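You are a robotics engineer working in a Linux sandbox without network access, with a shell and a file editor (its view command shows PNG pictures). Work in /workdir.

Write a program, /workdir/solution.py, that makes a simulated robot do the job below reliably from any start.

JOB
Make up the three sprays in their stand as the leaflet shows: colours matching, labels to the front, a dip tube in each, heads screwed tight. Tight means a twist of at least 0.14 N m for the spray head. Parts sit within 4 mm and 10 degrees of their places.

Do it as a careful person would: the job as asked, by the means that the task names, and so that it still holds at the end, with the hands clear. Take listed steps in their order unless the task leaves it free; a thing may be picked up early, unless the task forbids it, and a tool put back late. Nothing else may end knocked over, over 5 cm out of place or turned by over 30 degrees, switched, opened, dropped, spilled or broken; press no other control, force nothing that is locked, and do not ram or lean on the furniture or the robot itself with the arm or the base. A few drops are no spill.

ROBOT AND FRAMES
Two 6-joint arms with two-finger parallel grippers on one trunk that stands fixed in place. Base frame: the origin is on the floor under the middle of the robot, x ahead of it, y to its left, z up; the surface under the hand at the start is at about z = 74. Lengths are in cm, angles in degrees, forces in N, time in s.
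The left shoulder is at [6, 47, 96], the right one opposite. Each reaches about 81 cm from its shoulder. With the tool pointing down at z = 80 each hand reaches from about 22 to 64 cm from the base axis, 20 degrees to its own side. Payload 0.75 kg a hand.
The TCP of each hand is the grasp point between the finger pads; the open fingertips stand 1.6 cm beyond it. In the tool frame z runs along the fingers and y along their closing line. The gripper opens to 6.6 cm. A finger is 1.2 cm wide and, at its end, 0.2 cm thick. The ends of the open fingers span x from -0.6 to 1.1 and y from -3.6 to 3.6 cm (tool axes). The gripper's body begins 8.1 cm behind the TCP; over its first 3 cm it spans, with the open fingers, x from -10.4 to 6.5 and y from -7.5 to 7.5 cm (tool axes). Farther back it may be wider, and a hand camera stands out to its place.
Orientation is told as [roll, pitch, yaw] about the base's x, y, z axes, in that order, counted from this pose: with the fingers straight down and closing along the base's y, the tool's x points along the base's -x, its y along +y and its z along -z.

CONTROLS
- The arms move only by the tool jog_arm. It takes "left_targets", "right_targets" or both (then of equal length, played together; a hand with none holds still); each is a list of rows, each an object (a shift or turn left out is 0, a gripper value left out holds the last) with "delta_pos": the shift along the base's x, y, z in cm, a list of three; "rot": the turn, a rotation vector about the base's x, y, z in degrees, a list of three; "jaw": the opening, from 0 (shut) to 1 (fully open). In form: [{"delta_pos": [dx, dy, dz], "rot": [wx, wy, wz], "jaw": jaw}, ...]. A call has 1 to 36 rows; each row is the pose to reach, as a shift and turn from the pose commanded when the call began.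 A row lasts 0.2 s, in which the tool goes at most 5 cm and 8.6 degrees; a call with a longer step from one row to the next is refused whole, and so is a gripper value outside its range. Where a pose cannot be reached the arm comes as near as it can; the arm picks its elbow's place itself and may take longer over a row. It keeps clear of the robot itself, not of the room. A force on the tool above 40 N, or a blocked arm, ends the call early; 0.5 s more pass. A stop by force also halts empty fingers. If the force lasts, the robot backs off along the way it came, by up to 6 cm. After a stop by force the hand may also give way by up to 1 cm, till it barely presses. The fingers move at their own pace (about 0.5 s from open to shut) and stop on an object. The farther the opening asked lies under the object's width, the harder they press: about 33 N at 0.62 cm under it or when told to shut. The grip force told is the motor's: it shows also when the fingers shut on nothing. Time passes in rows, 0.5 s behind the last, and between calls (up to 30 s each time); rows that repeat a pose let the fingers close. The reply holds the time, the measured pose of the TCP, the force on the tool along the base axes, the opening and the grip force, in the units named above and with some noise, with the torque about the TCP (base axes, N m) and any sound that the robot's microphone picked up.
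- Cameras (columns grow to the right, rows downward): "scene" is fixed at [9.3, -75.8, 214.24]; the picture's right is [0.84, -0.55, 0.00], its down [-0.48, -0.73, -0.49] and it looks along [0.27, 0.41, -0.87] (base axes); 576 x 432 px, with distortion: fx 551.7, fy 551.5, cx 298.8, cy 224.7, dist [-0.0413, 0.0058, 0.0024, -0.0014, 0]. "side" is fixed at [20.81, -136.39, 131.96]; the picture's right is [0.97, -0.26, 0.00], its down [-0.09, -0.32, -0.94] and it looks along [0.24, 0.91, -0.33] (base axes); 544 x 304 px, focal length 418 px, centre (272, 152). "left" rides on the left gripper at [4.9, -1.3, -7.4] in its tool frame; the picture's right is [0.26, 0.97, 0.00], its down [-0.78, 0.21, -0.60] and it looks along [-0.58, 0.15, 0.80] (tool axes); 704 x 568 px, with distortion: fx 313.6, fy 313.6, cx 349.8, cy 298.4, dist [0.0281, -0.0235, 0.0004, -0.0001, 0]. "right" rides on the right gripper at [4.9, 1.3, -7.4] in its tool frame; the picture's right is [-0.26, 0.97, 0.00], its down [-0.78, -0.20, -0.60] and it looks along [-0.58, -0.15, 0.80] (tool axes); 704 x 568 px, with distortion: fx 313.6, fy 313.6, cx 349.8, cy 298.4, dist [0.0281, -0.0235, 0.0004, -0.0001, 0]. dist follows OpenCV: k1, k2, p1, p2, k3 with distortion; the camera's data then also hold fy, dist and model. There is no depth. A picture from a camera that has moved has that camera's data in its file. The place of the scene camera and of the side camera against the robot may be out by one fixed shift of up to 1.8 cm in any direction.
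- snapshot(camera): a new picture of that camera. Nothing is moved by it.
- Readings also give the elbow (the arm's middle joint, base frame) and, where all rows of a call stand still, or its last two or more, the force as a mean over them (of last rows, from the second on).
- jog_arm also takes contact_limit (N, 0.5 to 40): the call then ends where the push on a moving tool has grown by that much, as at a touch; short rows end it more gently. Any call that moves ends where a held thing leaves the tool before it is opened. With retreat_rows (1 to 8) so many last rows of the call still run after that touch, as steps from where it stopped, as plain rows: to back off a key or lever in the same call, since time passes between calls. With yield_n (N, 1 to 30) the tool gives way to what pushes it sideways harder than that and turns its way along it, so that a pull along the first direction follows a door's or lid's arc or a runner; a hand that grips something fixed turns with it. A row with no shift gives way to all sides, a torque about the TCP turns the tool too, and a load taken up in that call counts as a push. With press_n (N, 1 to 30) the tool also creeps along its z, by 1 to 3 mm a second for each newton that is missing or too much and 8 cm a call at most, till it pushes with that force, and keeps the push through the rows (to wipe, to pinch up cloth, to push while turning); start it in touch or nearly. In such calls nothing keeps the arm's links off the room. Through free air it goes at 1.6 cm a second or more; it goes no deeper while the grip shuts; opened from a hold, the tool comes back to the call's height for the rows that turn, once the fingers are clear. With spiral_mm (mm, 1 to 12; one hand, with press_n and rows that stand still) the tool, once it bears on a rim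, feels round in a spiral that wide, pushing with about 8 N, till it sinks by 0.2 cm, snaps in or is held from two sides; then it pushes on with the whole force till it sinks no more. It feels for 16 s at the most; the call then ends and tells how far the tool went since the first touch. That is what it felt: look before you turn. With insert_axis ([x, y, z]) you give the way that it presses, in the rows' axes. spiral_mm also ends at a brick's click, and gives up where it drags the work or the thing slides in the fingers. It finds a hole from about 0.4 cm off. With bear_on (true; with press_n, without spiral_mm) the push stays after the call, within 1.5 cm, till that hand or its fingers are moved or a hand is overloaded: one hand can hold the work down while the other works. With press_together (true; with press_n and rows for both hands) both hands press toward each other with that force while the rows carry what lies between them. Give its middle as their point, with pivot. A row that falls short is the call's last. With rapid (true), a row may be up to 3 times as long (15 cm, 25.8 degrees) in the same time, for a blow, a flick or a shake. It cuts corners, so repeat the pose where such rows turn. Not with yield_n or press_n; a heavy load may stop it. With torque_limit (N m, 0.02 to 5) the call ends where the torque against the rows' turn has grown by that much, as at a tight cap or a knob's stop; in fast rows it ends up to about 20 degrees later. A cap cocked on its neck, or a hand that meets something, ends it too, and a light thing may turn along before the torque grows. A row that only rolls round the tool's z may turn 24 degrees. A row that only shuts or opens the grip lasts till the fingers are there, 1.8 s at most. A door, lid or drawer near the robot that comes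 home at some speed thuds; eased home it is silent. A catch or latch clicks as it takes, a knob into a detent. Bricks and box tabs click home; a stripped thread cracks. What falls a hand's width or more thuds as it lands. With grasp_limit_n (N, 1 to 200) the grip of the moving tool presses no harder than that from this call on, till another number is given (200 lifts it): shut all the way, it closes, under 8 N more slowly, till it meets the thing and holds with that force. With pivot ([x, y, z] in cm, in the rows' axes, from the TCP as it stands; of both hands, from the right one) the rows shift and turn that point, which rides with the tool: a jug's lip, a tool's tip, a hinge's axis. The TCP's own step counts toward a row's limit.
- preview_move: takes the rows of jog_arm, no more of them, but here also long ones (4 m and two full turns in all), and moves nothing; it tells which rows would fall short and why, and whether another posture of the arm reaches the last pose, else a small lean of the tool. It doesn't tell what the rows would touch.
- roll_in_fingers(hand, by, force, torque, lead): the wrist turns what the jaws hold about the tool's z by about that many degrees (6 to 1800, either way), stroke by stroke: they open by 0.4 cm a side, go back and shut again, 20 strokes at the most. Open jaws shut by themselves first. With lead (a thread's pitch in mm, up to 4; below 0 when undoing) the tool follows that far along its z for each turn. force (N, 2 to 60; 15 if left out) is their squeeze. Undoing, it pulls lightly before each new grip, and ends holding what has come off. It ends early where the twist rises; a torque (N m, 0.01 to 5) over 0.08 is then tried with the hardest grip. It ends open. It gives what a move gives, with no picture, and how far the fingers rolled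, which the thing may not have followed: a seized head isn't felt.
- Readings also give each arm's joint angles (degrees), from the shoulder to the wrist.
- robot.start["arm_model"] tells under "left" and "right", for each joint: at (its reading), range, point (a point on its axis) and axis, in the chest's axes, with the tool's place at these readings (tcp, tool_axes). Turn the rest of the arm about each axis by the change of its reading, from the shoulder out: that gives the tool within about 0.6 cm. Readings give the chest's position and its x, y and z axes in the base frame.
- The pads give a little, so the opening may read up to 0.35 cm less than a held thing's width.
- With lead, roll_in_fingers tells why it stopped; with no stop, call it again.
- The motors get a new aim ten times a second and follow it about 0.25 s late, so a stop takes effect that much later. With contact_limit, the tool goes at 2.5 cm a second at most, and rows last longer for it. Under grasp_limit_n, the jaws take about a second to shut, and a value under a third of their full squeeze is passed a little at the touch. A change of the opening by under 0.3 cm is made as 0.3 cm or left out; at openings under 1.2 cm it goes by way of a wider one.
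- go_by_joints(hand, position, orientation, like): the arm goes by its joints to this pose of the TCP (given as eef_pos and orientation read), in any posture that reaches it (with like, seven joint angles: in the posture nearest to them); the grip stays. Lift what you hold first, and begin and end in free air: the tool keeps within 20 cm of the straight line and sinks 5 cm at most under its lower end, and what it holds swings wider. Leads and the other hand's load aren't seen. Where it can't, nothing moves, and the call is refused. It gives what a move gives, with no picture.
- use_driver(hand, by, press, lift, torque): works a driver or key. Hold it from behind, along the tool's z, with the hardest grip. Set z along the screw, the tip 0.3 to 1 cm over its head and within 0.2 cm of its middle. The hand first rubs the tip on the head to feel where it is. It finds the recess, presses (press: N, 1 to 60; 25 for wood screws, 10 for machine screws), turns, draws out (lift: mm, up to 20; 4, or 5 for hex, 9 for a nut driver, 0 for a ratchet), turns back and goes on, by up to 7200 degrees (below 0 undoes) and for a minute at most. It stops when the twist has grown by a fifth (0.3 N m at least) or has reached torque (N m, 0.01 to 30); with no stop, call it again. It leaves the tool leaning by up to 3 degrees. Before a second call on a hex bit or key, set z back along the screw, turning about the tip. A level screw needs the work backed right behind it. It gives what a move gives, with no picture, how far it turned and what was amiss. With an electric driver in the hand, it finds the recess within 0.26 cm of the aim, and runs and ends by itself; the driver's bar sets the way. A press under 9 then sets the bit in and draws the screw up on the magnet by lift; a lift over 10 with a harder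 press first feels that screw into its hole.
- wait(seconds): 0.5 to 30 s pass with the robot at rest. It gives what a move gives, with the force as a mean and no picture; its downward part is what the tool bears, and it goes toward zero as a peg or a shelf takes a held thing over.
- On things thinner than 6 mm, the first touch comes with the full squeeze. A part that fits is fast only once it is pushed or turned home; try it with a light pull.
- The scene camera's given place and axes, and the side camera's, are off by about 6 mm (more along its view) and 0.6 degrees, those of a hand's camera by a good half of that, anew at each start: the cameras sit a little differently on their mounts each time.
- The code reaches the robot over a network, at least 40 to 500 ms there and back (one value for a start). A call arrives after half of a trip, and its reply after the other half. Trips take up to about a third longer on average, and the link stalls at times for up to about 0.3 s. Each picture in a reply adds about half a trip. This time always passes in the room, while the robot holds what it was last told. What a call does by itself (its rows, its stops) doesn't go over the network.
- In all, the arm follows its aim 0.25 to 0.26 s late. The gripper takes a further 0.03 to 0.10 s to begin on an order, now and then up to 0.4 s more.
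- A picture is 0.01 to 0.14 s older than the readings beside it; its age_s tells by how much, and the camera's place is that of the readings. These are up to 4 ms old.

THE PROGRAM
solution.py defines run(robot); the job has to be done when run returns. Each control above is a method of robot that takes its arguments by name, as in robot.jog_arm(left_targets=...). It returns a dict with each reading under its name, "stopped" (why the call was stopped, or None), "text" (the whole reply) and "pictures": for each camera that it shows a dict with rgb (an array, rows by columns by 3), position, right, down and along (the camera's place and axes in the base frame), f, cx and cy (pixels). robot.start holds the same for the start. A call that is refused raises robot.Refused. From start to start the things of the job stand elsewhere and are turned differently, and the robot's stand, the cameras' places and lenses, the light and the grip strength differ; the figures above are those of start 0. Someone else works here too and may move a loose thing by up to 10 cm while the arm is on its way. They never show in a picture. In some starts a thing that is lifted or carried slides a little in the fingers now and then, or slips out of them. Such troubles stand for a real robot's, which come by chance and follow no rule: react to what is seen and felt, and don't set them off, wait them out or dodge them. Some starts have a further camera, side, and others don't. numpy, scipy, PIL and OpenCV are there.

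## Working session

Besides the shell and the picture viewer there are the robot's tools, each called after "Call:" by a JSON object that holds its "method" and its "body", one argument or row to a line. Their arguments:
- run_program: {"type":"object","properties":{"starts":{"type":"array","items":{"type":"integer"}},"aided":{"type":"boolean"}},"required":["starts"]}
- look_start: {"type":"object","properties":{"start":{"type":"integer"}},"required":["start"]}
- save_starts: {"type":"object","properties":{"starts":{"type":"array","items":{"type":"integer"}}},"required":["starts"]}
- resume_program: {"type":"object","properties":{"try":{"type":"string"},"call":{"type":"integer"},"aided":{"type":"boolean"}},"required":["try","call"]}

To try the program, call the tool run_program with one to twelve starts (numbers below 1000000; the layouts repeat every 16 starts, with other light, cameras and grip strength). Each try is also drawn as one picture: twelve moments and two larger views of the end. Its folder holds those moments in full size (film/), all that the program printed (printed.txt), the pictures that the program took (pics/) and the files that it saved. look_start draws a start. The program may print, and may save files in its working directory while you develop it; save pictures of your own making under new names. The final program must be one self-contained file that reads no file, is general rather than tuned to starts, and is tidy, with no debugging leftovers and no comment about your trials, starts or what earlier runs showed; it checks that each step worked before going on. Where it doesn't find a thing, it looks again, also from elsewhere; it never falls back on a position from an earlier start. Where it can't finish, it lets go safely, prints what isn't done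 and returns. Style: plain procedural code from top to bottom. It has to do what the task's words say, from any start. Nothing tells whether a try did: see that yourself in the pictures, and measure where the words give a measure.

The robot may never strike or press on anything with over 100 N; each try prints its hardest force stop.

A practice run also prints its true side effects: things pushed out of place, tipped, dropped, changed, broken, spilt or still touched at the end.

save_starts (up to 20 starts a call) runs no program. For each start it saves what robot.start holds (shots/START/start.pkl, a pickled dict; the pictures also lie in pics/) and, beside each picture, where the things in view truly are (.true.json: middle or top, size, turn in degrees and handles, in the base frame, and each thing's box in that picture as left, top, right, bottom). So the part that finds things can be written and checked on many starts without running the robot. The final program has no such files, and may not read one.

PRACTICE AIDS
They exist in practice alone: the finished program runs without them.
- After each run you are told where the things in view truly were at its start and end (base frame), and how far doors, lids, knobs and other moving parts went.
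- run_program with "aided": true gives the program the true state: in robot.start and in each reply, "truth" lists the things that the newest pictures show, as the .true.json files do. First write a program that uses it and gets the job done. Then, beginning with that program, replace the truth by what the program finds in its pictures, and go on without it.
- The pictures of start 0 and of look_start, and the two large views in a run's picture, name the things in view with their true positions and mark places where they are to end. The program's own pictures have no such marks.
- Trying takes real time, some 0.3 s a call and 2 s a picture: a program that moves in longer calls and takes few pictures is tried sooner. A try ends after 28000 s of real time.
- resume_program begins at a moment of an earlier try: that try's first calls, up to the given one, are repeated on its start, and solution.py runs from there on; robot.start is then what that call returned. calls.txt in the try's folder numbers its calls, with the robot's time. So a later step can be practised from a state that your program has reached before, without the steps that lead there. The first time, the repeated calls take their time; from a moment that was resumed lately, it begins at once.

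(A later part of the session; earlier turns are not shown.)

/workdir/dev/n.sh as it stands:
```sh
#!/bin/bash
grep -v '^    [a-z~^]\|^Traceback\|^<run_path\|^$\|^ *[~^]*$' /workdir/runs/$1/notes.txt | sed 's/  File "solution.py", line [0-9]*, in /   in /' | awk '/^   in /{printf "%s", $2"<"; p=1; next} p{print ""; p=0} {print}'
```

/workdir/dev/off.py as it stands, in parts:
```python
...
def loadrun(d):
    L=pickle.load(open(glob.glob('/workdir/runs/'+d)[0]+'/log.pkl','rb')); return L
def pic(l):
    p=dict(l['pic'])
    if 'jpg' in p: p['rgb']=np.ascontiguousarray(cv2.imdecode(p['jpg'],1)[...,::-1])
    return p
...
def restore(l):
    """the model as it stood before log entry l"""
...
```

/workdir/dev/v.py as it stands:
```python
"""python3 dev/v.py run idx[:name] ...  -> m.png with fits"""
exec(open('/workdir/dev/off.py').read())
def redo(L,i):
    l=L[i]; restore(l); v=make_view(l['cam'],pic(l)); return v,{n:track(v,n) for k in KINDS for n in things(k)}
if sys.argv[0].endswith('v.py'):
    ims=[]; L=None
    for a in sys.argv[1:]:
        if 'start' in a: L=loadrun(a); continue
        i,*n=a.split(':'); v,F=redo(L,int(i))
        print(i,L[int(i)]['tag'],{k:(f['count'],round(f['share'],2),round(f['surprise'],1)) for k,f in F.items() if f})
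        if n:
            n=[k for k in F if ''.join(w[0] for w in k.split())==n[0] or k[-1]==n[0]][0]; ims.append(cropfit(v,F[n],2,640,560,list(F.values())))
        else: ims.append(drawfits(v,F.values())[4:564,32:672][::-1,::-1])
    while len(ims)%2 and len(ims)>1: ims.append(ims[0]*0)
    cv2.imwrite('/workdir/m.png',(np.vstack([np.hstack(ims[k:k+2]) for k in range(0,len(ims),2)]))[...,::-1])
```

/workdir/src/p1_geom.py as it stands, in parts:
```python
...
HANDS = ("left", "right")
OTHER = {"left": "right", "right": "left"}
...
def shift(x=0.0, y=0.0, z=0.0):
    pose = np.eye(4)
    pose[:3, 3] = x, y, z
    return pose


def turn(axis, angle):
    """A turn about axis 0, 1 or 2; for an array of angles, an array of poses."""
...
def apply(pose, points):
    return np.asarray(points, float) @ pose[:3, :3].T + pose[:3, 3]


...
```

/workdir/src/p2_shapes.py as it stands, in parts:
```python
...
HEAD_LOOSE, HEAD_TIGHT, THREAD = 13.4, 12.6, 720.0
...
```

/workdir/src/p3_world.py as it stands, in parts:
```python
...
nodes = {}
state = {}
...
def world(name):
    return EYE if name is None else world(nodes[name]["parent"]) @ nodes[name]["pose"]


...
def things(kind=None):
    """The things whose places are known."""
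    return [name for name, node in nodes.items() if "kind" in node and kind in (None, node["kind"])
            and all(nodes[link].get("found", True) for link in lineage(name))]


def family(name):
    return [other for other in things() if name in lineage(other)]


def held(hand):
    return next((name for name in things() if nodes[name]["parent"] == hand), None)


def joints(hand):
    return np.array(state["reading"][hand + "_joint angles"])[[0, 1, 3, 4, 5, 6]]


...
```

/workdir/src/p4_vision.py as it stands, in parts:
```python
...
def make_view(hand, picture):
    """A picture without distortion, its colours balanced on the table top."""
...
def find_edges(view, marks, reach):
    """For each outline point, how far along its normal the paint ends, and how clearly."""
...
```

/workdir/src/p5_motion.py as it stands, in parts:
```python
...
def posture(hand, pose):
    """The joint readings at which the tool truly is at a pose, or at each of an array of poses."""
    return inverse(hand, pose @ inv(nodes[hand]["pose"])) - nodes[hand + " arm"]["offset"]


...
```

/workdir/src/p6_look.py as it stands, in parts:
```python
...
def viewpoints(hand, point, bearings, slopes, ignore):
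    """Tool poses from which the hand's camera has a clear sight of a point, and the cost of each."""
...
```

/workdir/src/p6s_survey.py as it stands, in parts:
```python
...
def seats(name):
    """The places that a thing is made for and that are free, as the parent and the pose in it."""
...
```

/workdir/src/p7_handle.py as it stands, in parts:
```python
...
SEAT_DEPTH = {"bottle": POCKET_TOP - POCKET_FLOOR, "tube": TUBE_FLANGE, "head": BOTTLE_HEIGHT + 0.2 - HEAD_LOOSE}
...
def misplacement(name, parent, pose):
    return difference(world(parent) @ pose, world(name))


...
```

View /workdir/m.png

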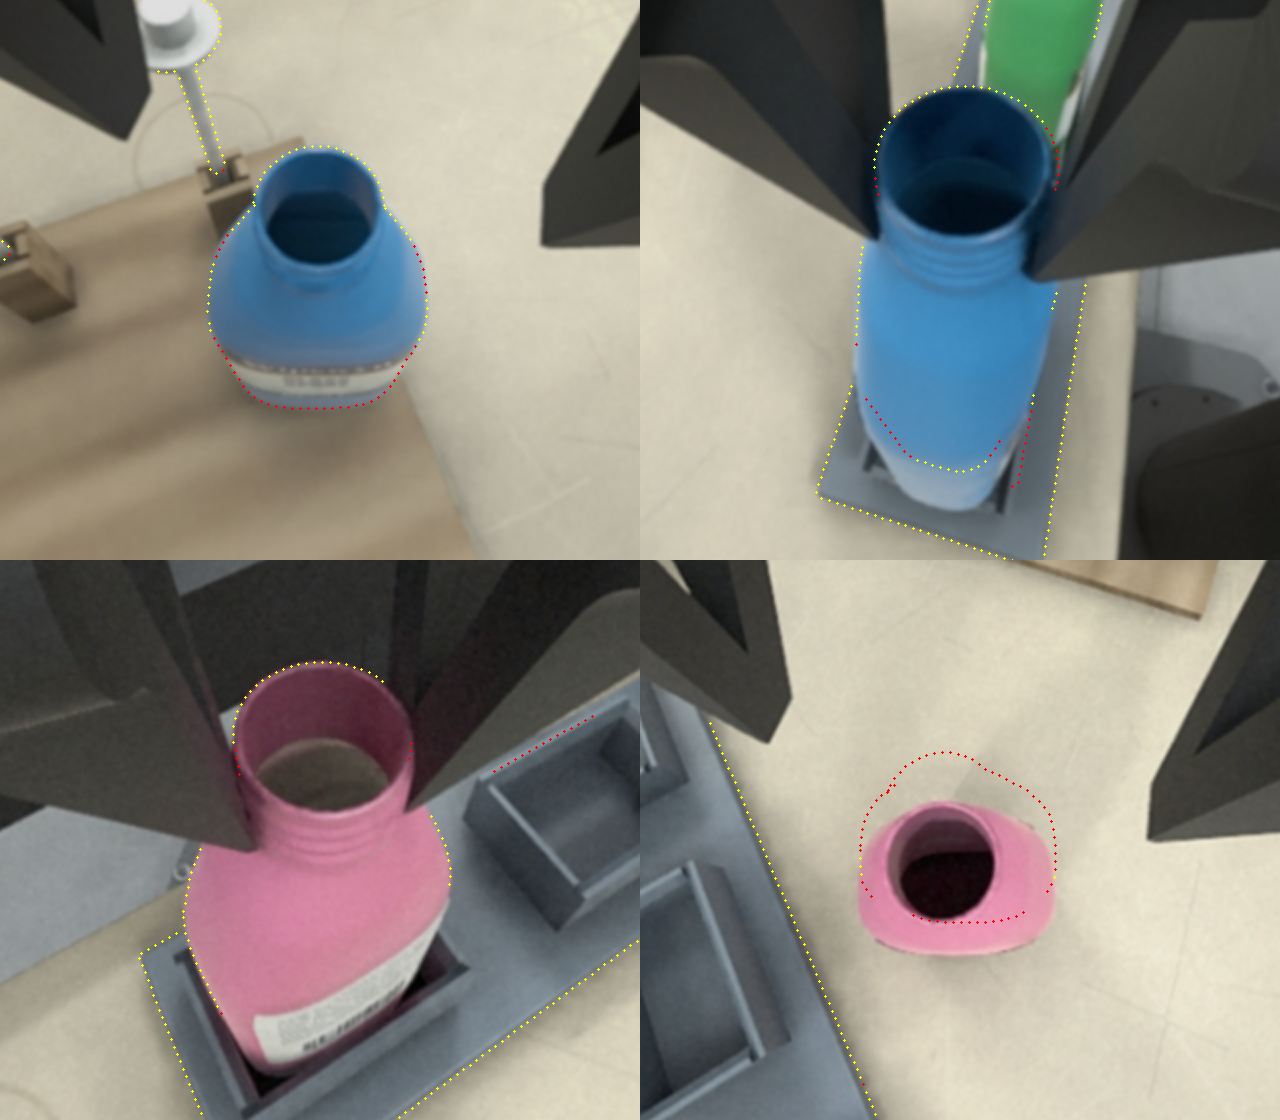

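```bash
cd /workdir; python3 dev/v.py 016_start47 123 016_start45 181 182 104 | cut -c1-60
```

```text
123 read_front {'stand': (301, np.float64(0.35), 1.3), 'blue
181 aim<grasp<tighten {'stand': (133, np.float64(0.85), 0.7)
182 aim<grasp<tighten {'stand': (162, np.float64(0.56), 0.3)
104 aim<grasp<pick {'stand': (29, np.float64(0.9), 0.2), 'gr
```

View /workdir/m.png

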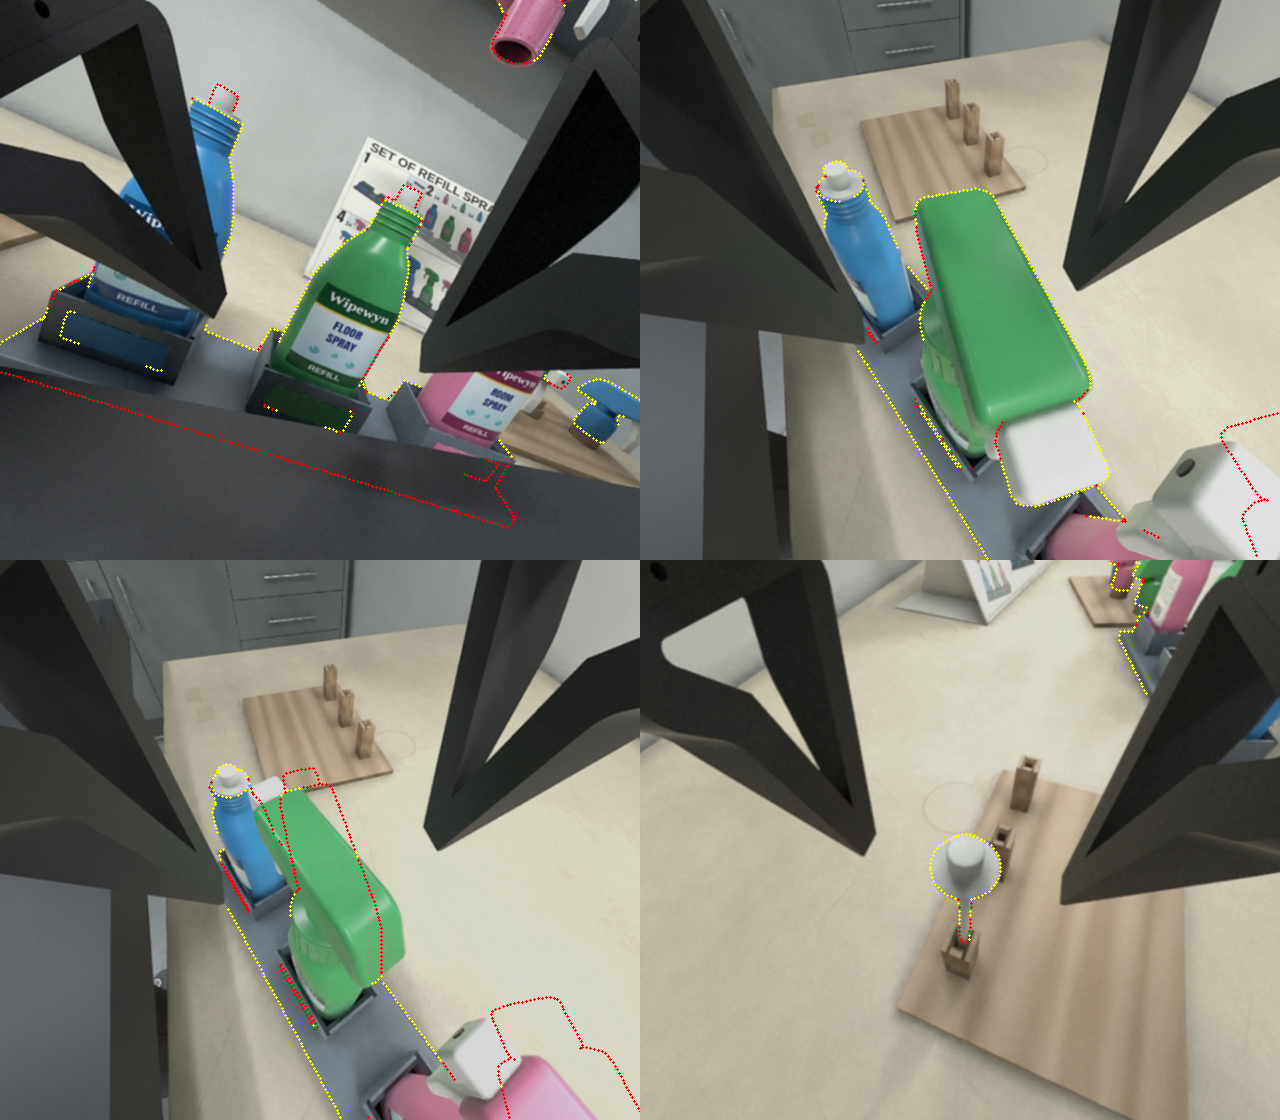

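```bash
cd /workdir; cat > dev/_t.py <<'E'
exec(open('/workdir/dev/off.py').read())
def ray(L,i,u,v):
    l=L[i]; restore(l); V=make_view(l['cam'],pic(l)); C=world(V['camera'])
    x,y=671-u,563-v
    d=C[:3,:3]@inv(V['lens'])@[x,y,1]; return C[:3,3],d
L=loadrun('016_start47'); 
a=ray(L,123,30,360); b=ray(L,123,600,480); n1=np.cross(a[1],b[1]); print(a[0],n1/norm(n1))
L=loadrun('016_start45')
c=ray(L,181,72,340); d=ray(L,181,65,550); n2=np.cross(c[1],d[1]); print(c[0],n2/norm(n2))
print(np.linalg.solve([n1[[0,2]],n2[[0,2]]],[n1[[0,2]]@a[0][[0,2]],n2[[0,2]]@c[0][[0,2]]]))
c=ray(L,182,57,360); d=ray(L,182,50,550); n2=np.cross(c[1],d[1]); print(c[0],n2/norm(n2))
print(np.linalg.solve([n1[[0,2]],n2[[0,2]]],[n1[[0,2]]@a[0][[0,2]],n2[[0,2]]@c[0][[0,2]]]))
for r,i in (('016_start44',79),('016_start47',114)):
    L=loadrun(r); restore(L[i]); h=OTHER[L[i]['cam']]; name=held(L[i]['cam'])
    par='stand' if 'bottle' in name else 'pink bottle'; pose=seats(name)[0][1]
    mouth=apply(world(par)@pose,(0,0,SEAT_DEPTH[nodes[name]['kind']]+1))
    T,c=viewpoints(h,mouth,range(0,360,15),(10,20,30),family(name)+family(par))
    print(r,h,mouth,'other tool',world(L[i]['cam'])[:3,3])
    for k in np.argsort(c)[:4]: print('  ',c[k].round(1),T[k][:3,3],T[k][:3,2],posture(h,T[k]))
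E
python3 dev/_t.py; python3 -c "
import cv2,numpy as np
a=cv2.imread('/workdir/start0/pics/000_side.png'); b=cv2.imread('/workdir/runs/016_start44/film/'+sorted(__import__('os').listdir('/workdir/runs/016_start44/film'))[0])
a=cv2.resize(a,None,fx=2,fy=2); b=cv2.resize(b,(1088,816))
cv2.imwrite('/workdir/m.png',(255*(np.vstack([a,b])/255.)**.6).astype(np.uint8))"
```

```text
[11.33 -0.43 88.57] [-0.66  0.01 -0.75]
[ 27.71 -13.28 100.53] [-0.86  0.03  0.51]
[17.37 83.21]
[ 27.72 -13.73 104.26] [-0.85 -0.04  0.52]
[15.74 84.66]
016_start44 right [29.7   1.34 79.2 ] other tool [29.66  1.49 93.43]
   6.8 [18.42 -2.74 82.87] [ 0.78  0.4  -0.48] [ 95.11  31.89 117.23 -90.47  52.98 160.57]
   7.1 [17.96 -0.95 82.98] [ 0.88  0.04 -0.48] [ 97.12  42.32  93.54 -64.53  71.38  81.57]
   7.1 [18.96 -3.91 82.98] [ 0.84  0.26 -0.48] [ 95.81  33.39 113.57 -80.81  58.64  90.17]
   7.1 [38.87 -6.39 82.87] [-0.74  0.48 -0.48] [  33.18   62.22   51.55   55.98   96.01 -106.05]
016_start47 left [ 26.08 -20.99  90.6 ] other tool [ 26.16 -20.93  96.82]
   6.7 [ 15.91 -14.38  91.4 ] [ 0.75 -0.64  0.16] [  95.42   52.35   82.4  -121.12   71.16  -81.93]
   6.8 [ 17.96 -11.97  91.4 ] [ 0.56 -0.82  0.16] [  88.34   44.88  100.16 -143.96   67.81  -63.9 ]
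   7.0 [26.91 -3.48 98.26] [-0.19 -0.76 -0.62] [ 54.47  18.64  94.45  59.21  41.97 -62.29]
   7.0 [26.19 -3.56 98.49] [-0.   -0.75 -0.67] [ 59.88  14.31  98.57  46.62  29.08 -76.55]
```

View /workdir/m.png

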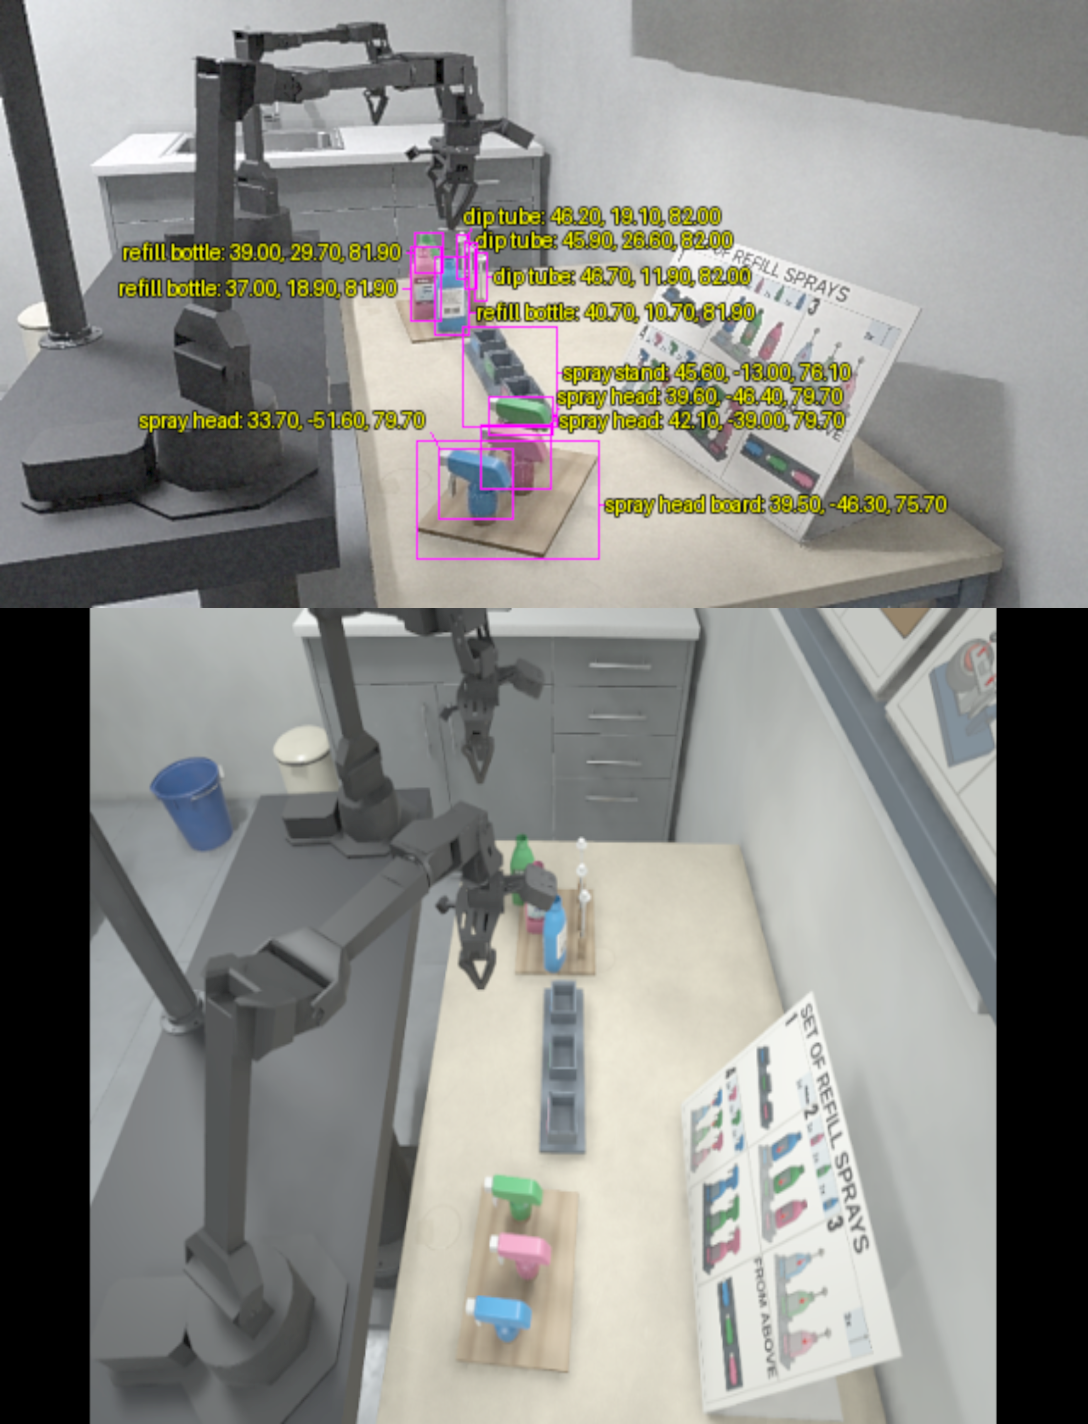

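```bash
cd /workdir; dev/n.sh 016_start46 | sed -n '/^c751/,/^c922/p' | cut -c1-150; cat > dev/_t.py <<'E'
exec(open('/workdir/dev/off.py').read())
L=loadrun('016_start46')
for i,l in enumerate(L[:-1]):
    if 765<l['call']<840 and l['cam']=='right':
        restore(l); e=misplacement('green head','green bottle',shift(z=HEAD_LOOSE)@turn(2,4)); print(i,l['call'],e,joints('right'),state['slack']['right'])
E
python3 dev/_t.py
```

```text
c751 t863 carry green head right to green bottle [0. 0.] cost 0.0 tilt 0
   #166 c754 r aim<grasp<pick: s(149 0.99 0.6) pb(38 0.68 0.8) bh(82 0.79 0.8) gh(143 0.99 0.7) ph(25 0.96 0.7)
   #167 c757 r aim<grasp<pick: s(114 0.96 0.8) pb(44 0.70 0.4) bh(65 0.68 0.3) gh(154 0.84 0.6)
   #168 c760 r aim<grasp<pick: s(87 0.64 1.1) pb(41 0.56 0.2) bh(50 0.74 0.7) gh(208 0.80 0.7)
   #169 c764 r pick: s(113 1.00 0.7) bh(99 0.85 0.8) gh(179 0.73 0.3)
   #170 c767 r lower<place: s(65 1.00 0.2) gb(11 1.00 0.3) gh(153 0.81 0.4) ph(54 0.22 0.4)
   #171 c770 r aim<lower<place: s(65 1.00 0.2) gh(153 0.80 0.1) ph(54 0.22 0.4)
   #172 c772 l aim<lower<place: s(117 0.88 0.8) bb(55 0.95 0.6) gb(63 0.76 0.8) pb(15 1.00 0.5) bh(19 0.95 0.4) gh(130 0.76 2.2) ph(78 0.45 0.6) dt2(1
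   #173 c778 r aim<lower<place: s(65 1.00 1.3) gb(11 1.00 0.5) gh(154 0.80 0.3) ph(53 0.20 0.5)
   #174 c780 l aim<lower<place: s(117 0.90 0.6) bb(55 0.93 0.7) gb(62 0.76 0.4) pb(16 1.00 0.2) bh(18 0.94 0.2) gh(131 0.78 1.3) ph(78 0.44 0.5) dt2(1
   #175 c786 r aim<lower<place: s(66 1.00 0.2) gh(154 0.81 0.3) ph(58 0.13 0.4)
   #176 c788 l aim<lower<place: s(117 0.91 0.6) bb(56 0.91 0.6) gb(62 0.77 0.4) pb(15 1.00 0.2) bh(14 1.00 0.1) gh(119 0.81 0.6) ph(78 0.44 0.4)
   #177 c794 r aim<lower<place: s(66 1.00 0.4) gh(151 0.82 0.3) ph(63 0.21 0.5)
   #178 c796 l aim<lower<place: s(117 0.91 0.5) bb(56 0.91 0.6) gb(63 0.78 0.4) pb(15 1.00 0.2) bh(19 0.95 0.1) gh(115 0.80 0.3) ph(77 0.43 0.4)
   #179 c802 r aim<lower<place: s(67 1.00 0.2) gh(153 0.81 0.3) ph(62 0.13 0.5)
   #180 c804 l aim<lower<place: s(117 0.89 0.5) bb(56 0.88 0.5) gb(63 0.76 0.4) pb(15 1.00 0.1) bh(18 0.94 0.1) gh(116 0.79 0.3) ph(77 0.43 0.4)
   #181 c810 r aim<lower<place: s(65 1.00 0.3) gh(152 0.82 0.3) ph(64 0.24 0.5)
   #182 c812 l aim<lower<place: s(117 0.91 0.5) bb(56 0.88 0.4) gb(61 0.79 0.4) pb(15 1.00 0.1) bh(17 0.94 0.1) gh(112 0.77 0.7) ph(77 0.40 0.4)
   #183 c818 r aim<lower<place: s(65 1.00 0.2) gb(12 1.00 0.3) gh(150 0.83 0.3) ph(65 0.25 1.0)
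   #184 c820 l aim<lower<place: s(117 0.90 0.5) bb(56 0.89 0.4) gb(61 0.79 0.4) pb(15 1.00 0.1) bh(19 0.95 0.1) gh(109 0.81 0.7) ph(77 0.40 0.3)
   #185 c826 r aim<lower<place: s(66 1.00 0.3) gb(11 1.00 0.3) gh(151 0.83 0.2) ph(64 0.24 0.9)
   #186 c828 l aim<lower<place: s(117 0.88 0.5) bb(56 0.89 0.3) gb(62 0.79 0.4) pb(15 1.00 0.1) bh(18 0.94 0.1) gh(112 0.82 0.7) ph(77 0.40 0.3)
   #187 c836 r lower<place: s(66 1.00 0.7) gh(152 0.80 0.5) ph(81 0.26 0.6)
   #188 c838 l lower<place: s(117 0.88 0.4) bb(56 0.91 0.2) gb(51 0.75 0.6) pb(15 1.00 0.2) bh(14 0.93 0.1) gh(106 0.78 0.2) ph(76 0.40 0.4)
c838 t936 lowered green head [0.25 0.36 0.27 0.03 0.12 0.06]
        true [35.7, -6.5, 92.1] y-26.0 t0 z[88.6, 95.6] | est-true [0.63 0.29 0.04] y-0.0 t0.4
c839 t940 stroke green head 80 z 88.62 0.04 None
   #189 c846 r aim<grasp<tighten: s(245 0.90 1.5) bb(30 0.93 0.1) gb(16 0.81 0.3) gh(115 0.97 0.7) ph(109 0.20 0.6) dt3(34 0.72 0.6)
   #190 c852 r aim<grasp<tighten: s(310 0.92 0.9) bb(20 0.90 0.2) gb(17 0.88 0.1) gh(158 0.78 0.9) ph(61 0.33 1.1) dt3(20 1.00 0.5)
c854 t966 stroke green head 259 z 88.41 0.03 None
   #191 c860 r aim<grasp<tighten: s(231 0.81 0.7) bb(18 0.89 0.1) gb(14 0.79 0.2) gh(123 0.91 1.6) ph(112 0.19 0.5) dt3(25 0.72 0.6)
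   #192 c863 r aim<grasp<tighten: s(237 0.85 0.5) bb(28 0.93 0.2) gb(16 0.75 0.2) gh(128 0.83 0.9) ph(114 0.21 0.5) dt3(29 0.74 0.5)
   #193 c869 r aim<grasp<tighten: s(249 0.92 1.2) bb(21 0.86 0.1) gb(17 0.71 0.5) gh(179 0.74 1.1) ph(61 0.28 1.1) dt3(16 1.00 0.4)
c871 t991 stroke green head 440 z 88.19 0.08 None
   #194 c877 r aim<grasp<tighten: s(271 0.87 0.9) bb(21 0.81 0.3) gb(13 0.85 0.5) gh(113 0.86 0.6) ph(105 0.21 0.6) dt3(24 0.74 0.4)
   #195 c883 r aim<grasp<tighten: s(312 0.93 1.0) bb(23 0.78 0.3) gb(17 0.82 0.7) gh(154 0.79 0.9) ph(65 0.30 1.1) dt3(19 0.94 0.5)
   #196 c889 r aim<grasp<tighten: s(301 0.93 1.8) bb(24 0.83 0.5) gb(17 0.76 0.4) pb(12 0.83 0.6) gh(157 0.81 1.0) ph(49 0.33 1.1) dt3(15 1.00 0.3)
   #197 c892 r aim<grasp<tighten: s(313 0.94 1.1) bb(22 0.86 0.3) gb(17 0.82 0.6) pb(11 0.82 0.3) gh(152 0.79 0.7) ph(62 0.31 1.1) dt3(18 1.00 0.1)
c894 t1019 stroke green head 620 z 87.92 0.02 None
   #198 c900 r aim<grasp<tighten: s(242 0.85 0.9) bb(29 0.90 0.1) gb(14 0.86 0.2) gh(126 0.82 1.1) ph(104 0.21 0.5) dt3(29 0.74 0.4)
   #199 c906 r aim<grasp<tighten: s(252 0.92 0.8) bb(21 0.95 0.4) gb(18 0.72 0.3) pb(22 0.86 0.3) gh(178 0.74 0.9) ph(45 0.36 0.7) dt3(13 1.00 0.2)
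   #200 c912 r aim<grasp<tighten: s(253 0.92 0.5) bb(24 0.92 0.1) gb(19 0.74 0.2) pb(23 0.87 0.2) gh(180 0.74 0.3) ph(41 0.33 0.8) dt3(16 1.00 0.1)
   #201 c915 r aim<grasp<tighten: s(265 0.91 1.5) bb(21 0.86 0.4) gb(18 0.78 0.5) pb(23 0.87 0.3) gh(173 0.76 1.3) ph(54 0.30 1.0) dt3(17 1.00 0.6)
c917 t1045 stroke green head 675 z 87.91 0.05 None
c919 t1053 STOP stopped in row 9 (right hand): the torque grew by the amount asked; the commanded pose is now the measured one
c919 t1057 stroke green head 748 z 87.87 0.35 stopped in row 9 (right hand): the torque grew by the amount asked; th
c922 t1061 carry blue head right to blue bottle [0. 0.] cost 0.0 tilt 0
170 767 [-0.64  0.05  0.3   0.08 -0.17  2.34] [54.2 32.2 61.2 -5.4 88.3 82. ] [ 0.2  -1.2   0.35 -0.2  -0.2  -0.22]
171 770 [-0.82  0.87  0.08 -0.01 -0.19  2.41] [54.2 32.2 61.2 -5.4 88.3 82. ] [ 0.2  -1.2   0.35 -0.2  -0.2  -0.22]
173 778 [-0.    0.13 -0.17  0.15 -0.01  2.53] [54.2 31.9 61.4 -5.3 87.8 82.3] [ 0.2  -0.11  0.04  0.2   0.16  0.22]
175 786 [ 0.25 -0.    0.34  0.25  0.06  1.84] [54.1 32.  62.5 -5.2 86.3 81.7] [ 0.2   1.2  -0.35  0.2   0.2   0.22]
177 794 [-0.3   0.37 -0.2  -0.03 -0.19  1.47] [54.2 32.  63.2 -4.9 86.2 82.3] [ 0.2  -0.59 -0.09 -0.2  -0.2  -0.22]
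179 802 [-0.1  -0.12  0.22  0.13  0.02  1.59] [54.3 32.3 62.5 -5.4 86.4 82. ] [ 0.2   1.2  -0.35 -0.2   0.2   0.22]
181 810 [-0.37 -0.04  0.01  0.02 -0.08  1.3 ] [54.4 32.4 62.9 -5.4 86.2 82.3] [ 0.2   1.01  0.35 -0.04  0.16 -0.02]
183 818 [-0.72  0.17  0.39 -0.04 -0.2   1.24] [54.4 32.5 62.9 -5.3 86.5 81.9] [ 0.01 -1.2   0.35  0.07 -0.2   0.22]
185 826 [-0.58 -0.    0.06  0.01 -0.15  1.32] [54.4 32.5 62.7 -5.4 86.6 82.2] [ 0.04  0.2   0.35 -0.11 -0.2   0.22]
187 836 [ 0.29 -0.01  0.15  0.06  0.1   0.03] [54.3 32.6 65.  -5.2 83.4 82. ] [-0.27 -1.34 -0.75  0.24  0.45  0.2 ]
```

```bash
cd /workdir; cat > dev/_t.py <<'E'
exec(open('/workdir/dev/v.py').read())
# residuals of bottle outlines by height, for standing bottles seen close and held ones
import collections
R=collections.defaultdict(list)
for r in ('016_start44','016_start45','016_start46','016_start47'):
    L=loadrun(r)
    for i,l in enumerate(L[:-1]):
        if not any('bottle' in n and f[0]>50 and f[1]>.75 for n,f in l.get('fits',{}).items()): continue
        v,F=redo(L,i)
        for n in things('bottle'):
            f=F[n]
            if not f or f['share']<.75 or f['count']<50 or nodes[n]['parent'] in HANDS: continue
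            pose=f['pose']; m=f['marks']; off,w=find_edges(v,m,4)
            pull=m['slope'][:,3:]; s=norm(pull,axis=1)
            # height of each mark: from slope = p x pull
            rays=np.c_[m['pixel'],np.ones(len(s))]@inv(v['lens']).T; o=inv(pose)[:3,3]; d=rays@pose[:3,:3]
            top=o+d*((14.2-o[2])/d[:,2])[:,None]; rim=(m['part']==1)&(abs(norm(top[:,:2],axis=1)-1.29)<.02)
            for key,sel in (('rim',rim),('neck',(m['part']==1)&~rim),('body',m['part']==0)):
                sel=sel&(w>.5)
                if sel.sum()>4: R[key,norm(pose[:3,3])<25].append(np.median(off[sel]/s[sel]))
for k in sorted(R): print(k,len(R[k]),np.percentile(R[k],[25,50,75]).round(3).tolist())
E
python3 dev/_t.py; python3 dev/v.py 016_start46 172:gb 26:pb | cut -c1-50
```

```text
('body', np.False_) 122 [-0.006, 0.0, 0.004]
('body', np.True_) 45 [-0.005, 0.001, 0.003]
('neck', np.False_) 75 [0.001, 0.008, 0.016]
('neck', np.True_) 22 [-0.03, -0.016, 0.017]
('rim', np.False_) 67 [-0.006, -0.001, 0.002]
('rim', np.True_) 26 [-0.006, -0.003, -0.001]
172 aim<lower<place {'stand': (117, np.float64(0.8
26 pick {'stand': (73, np.float64(0.71), 0.3), 'bl
```

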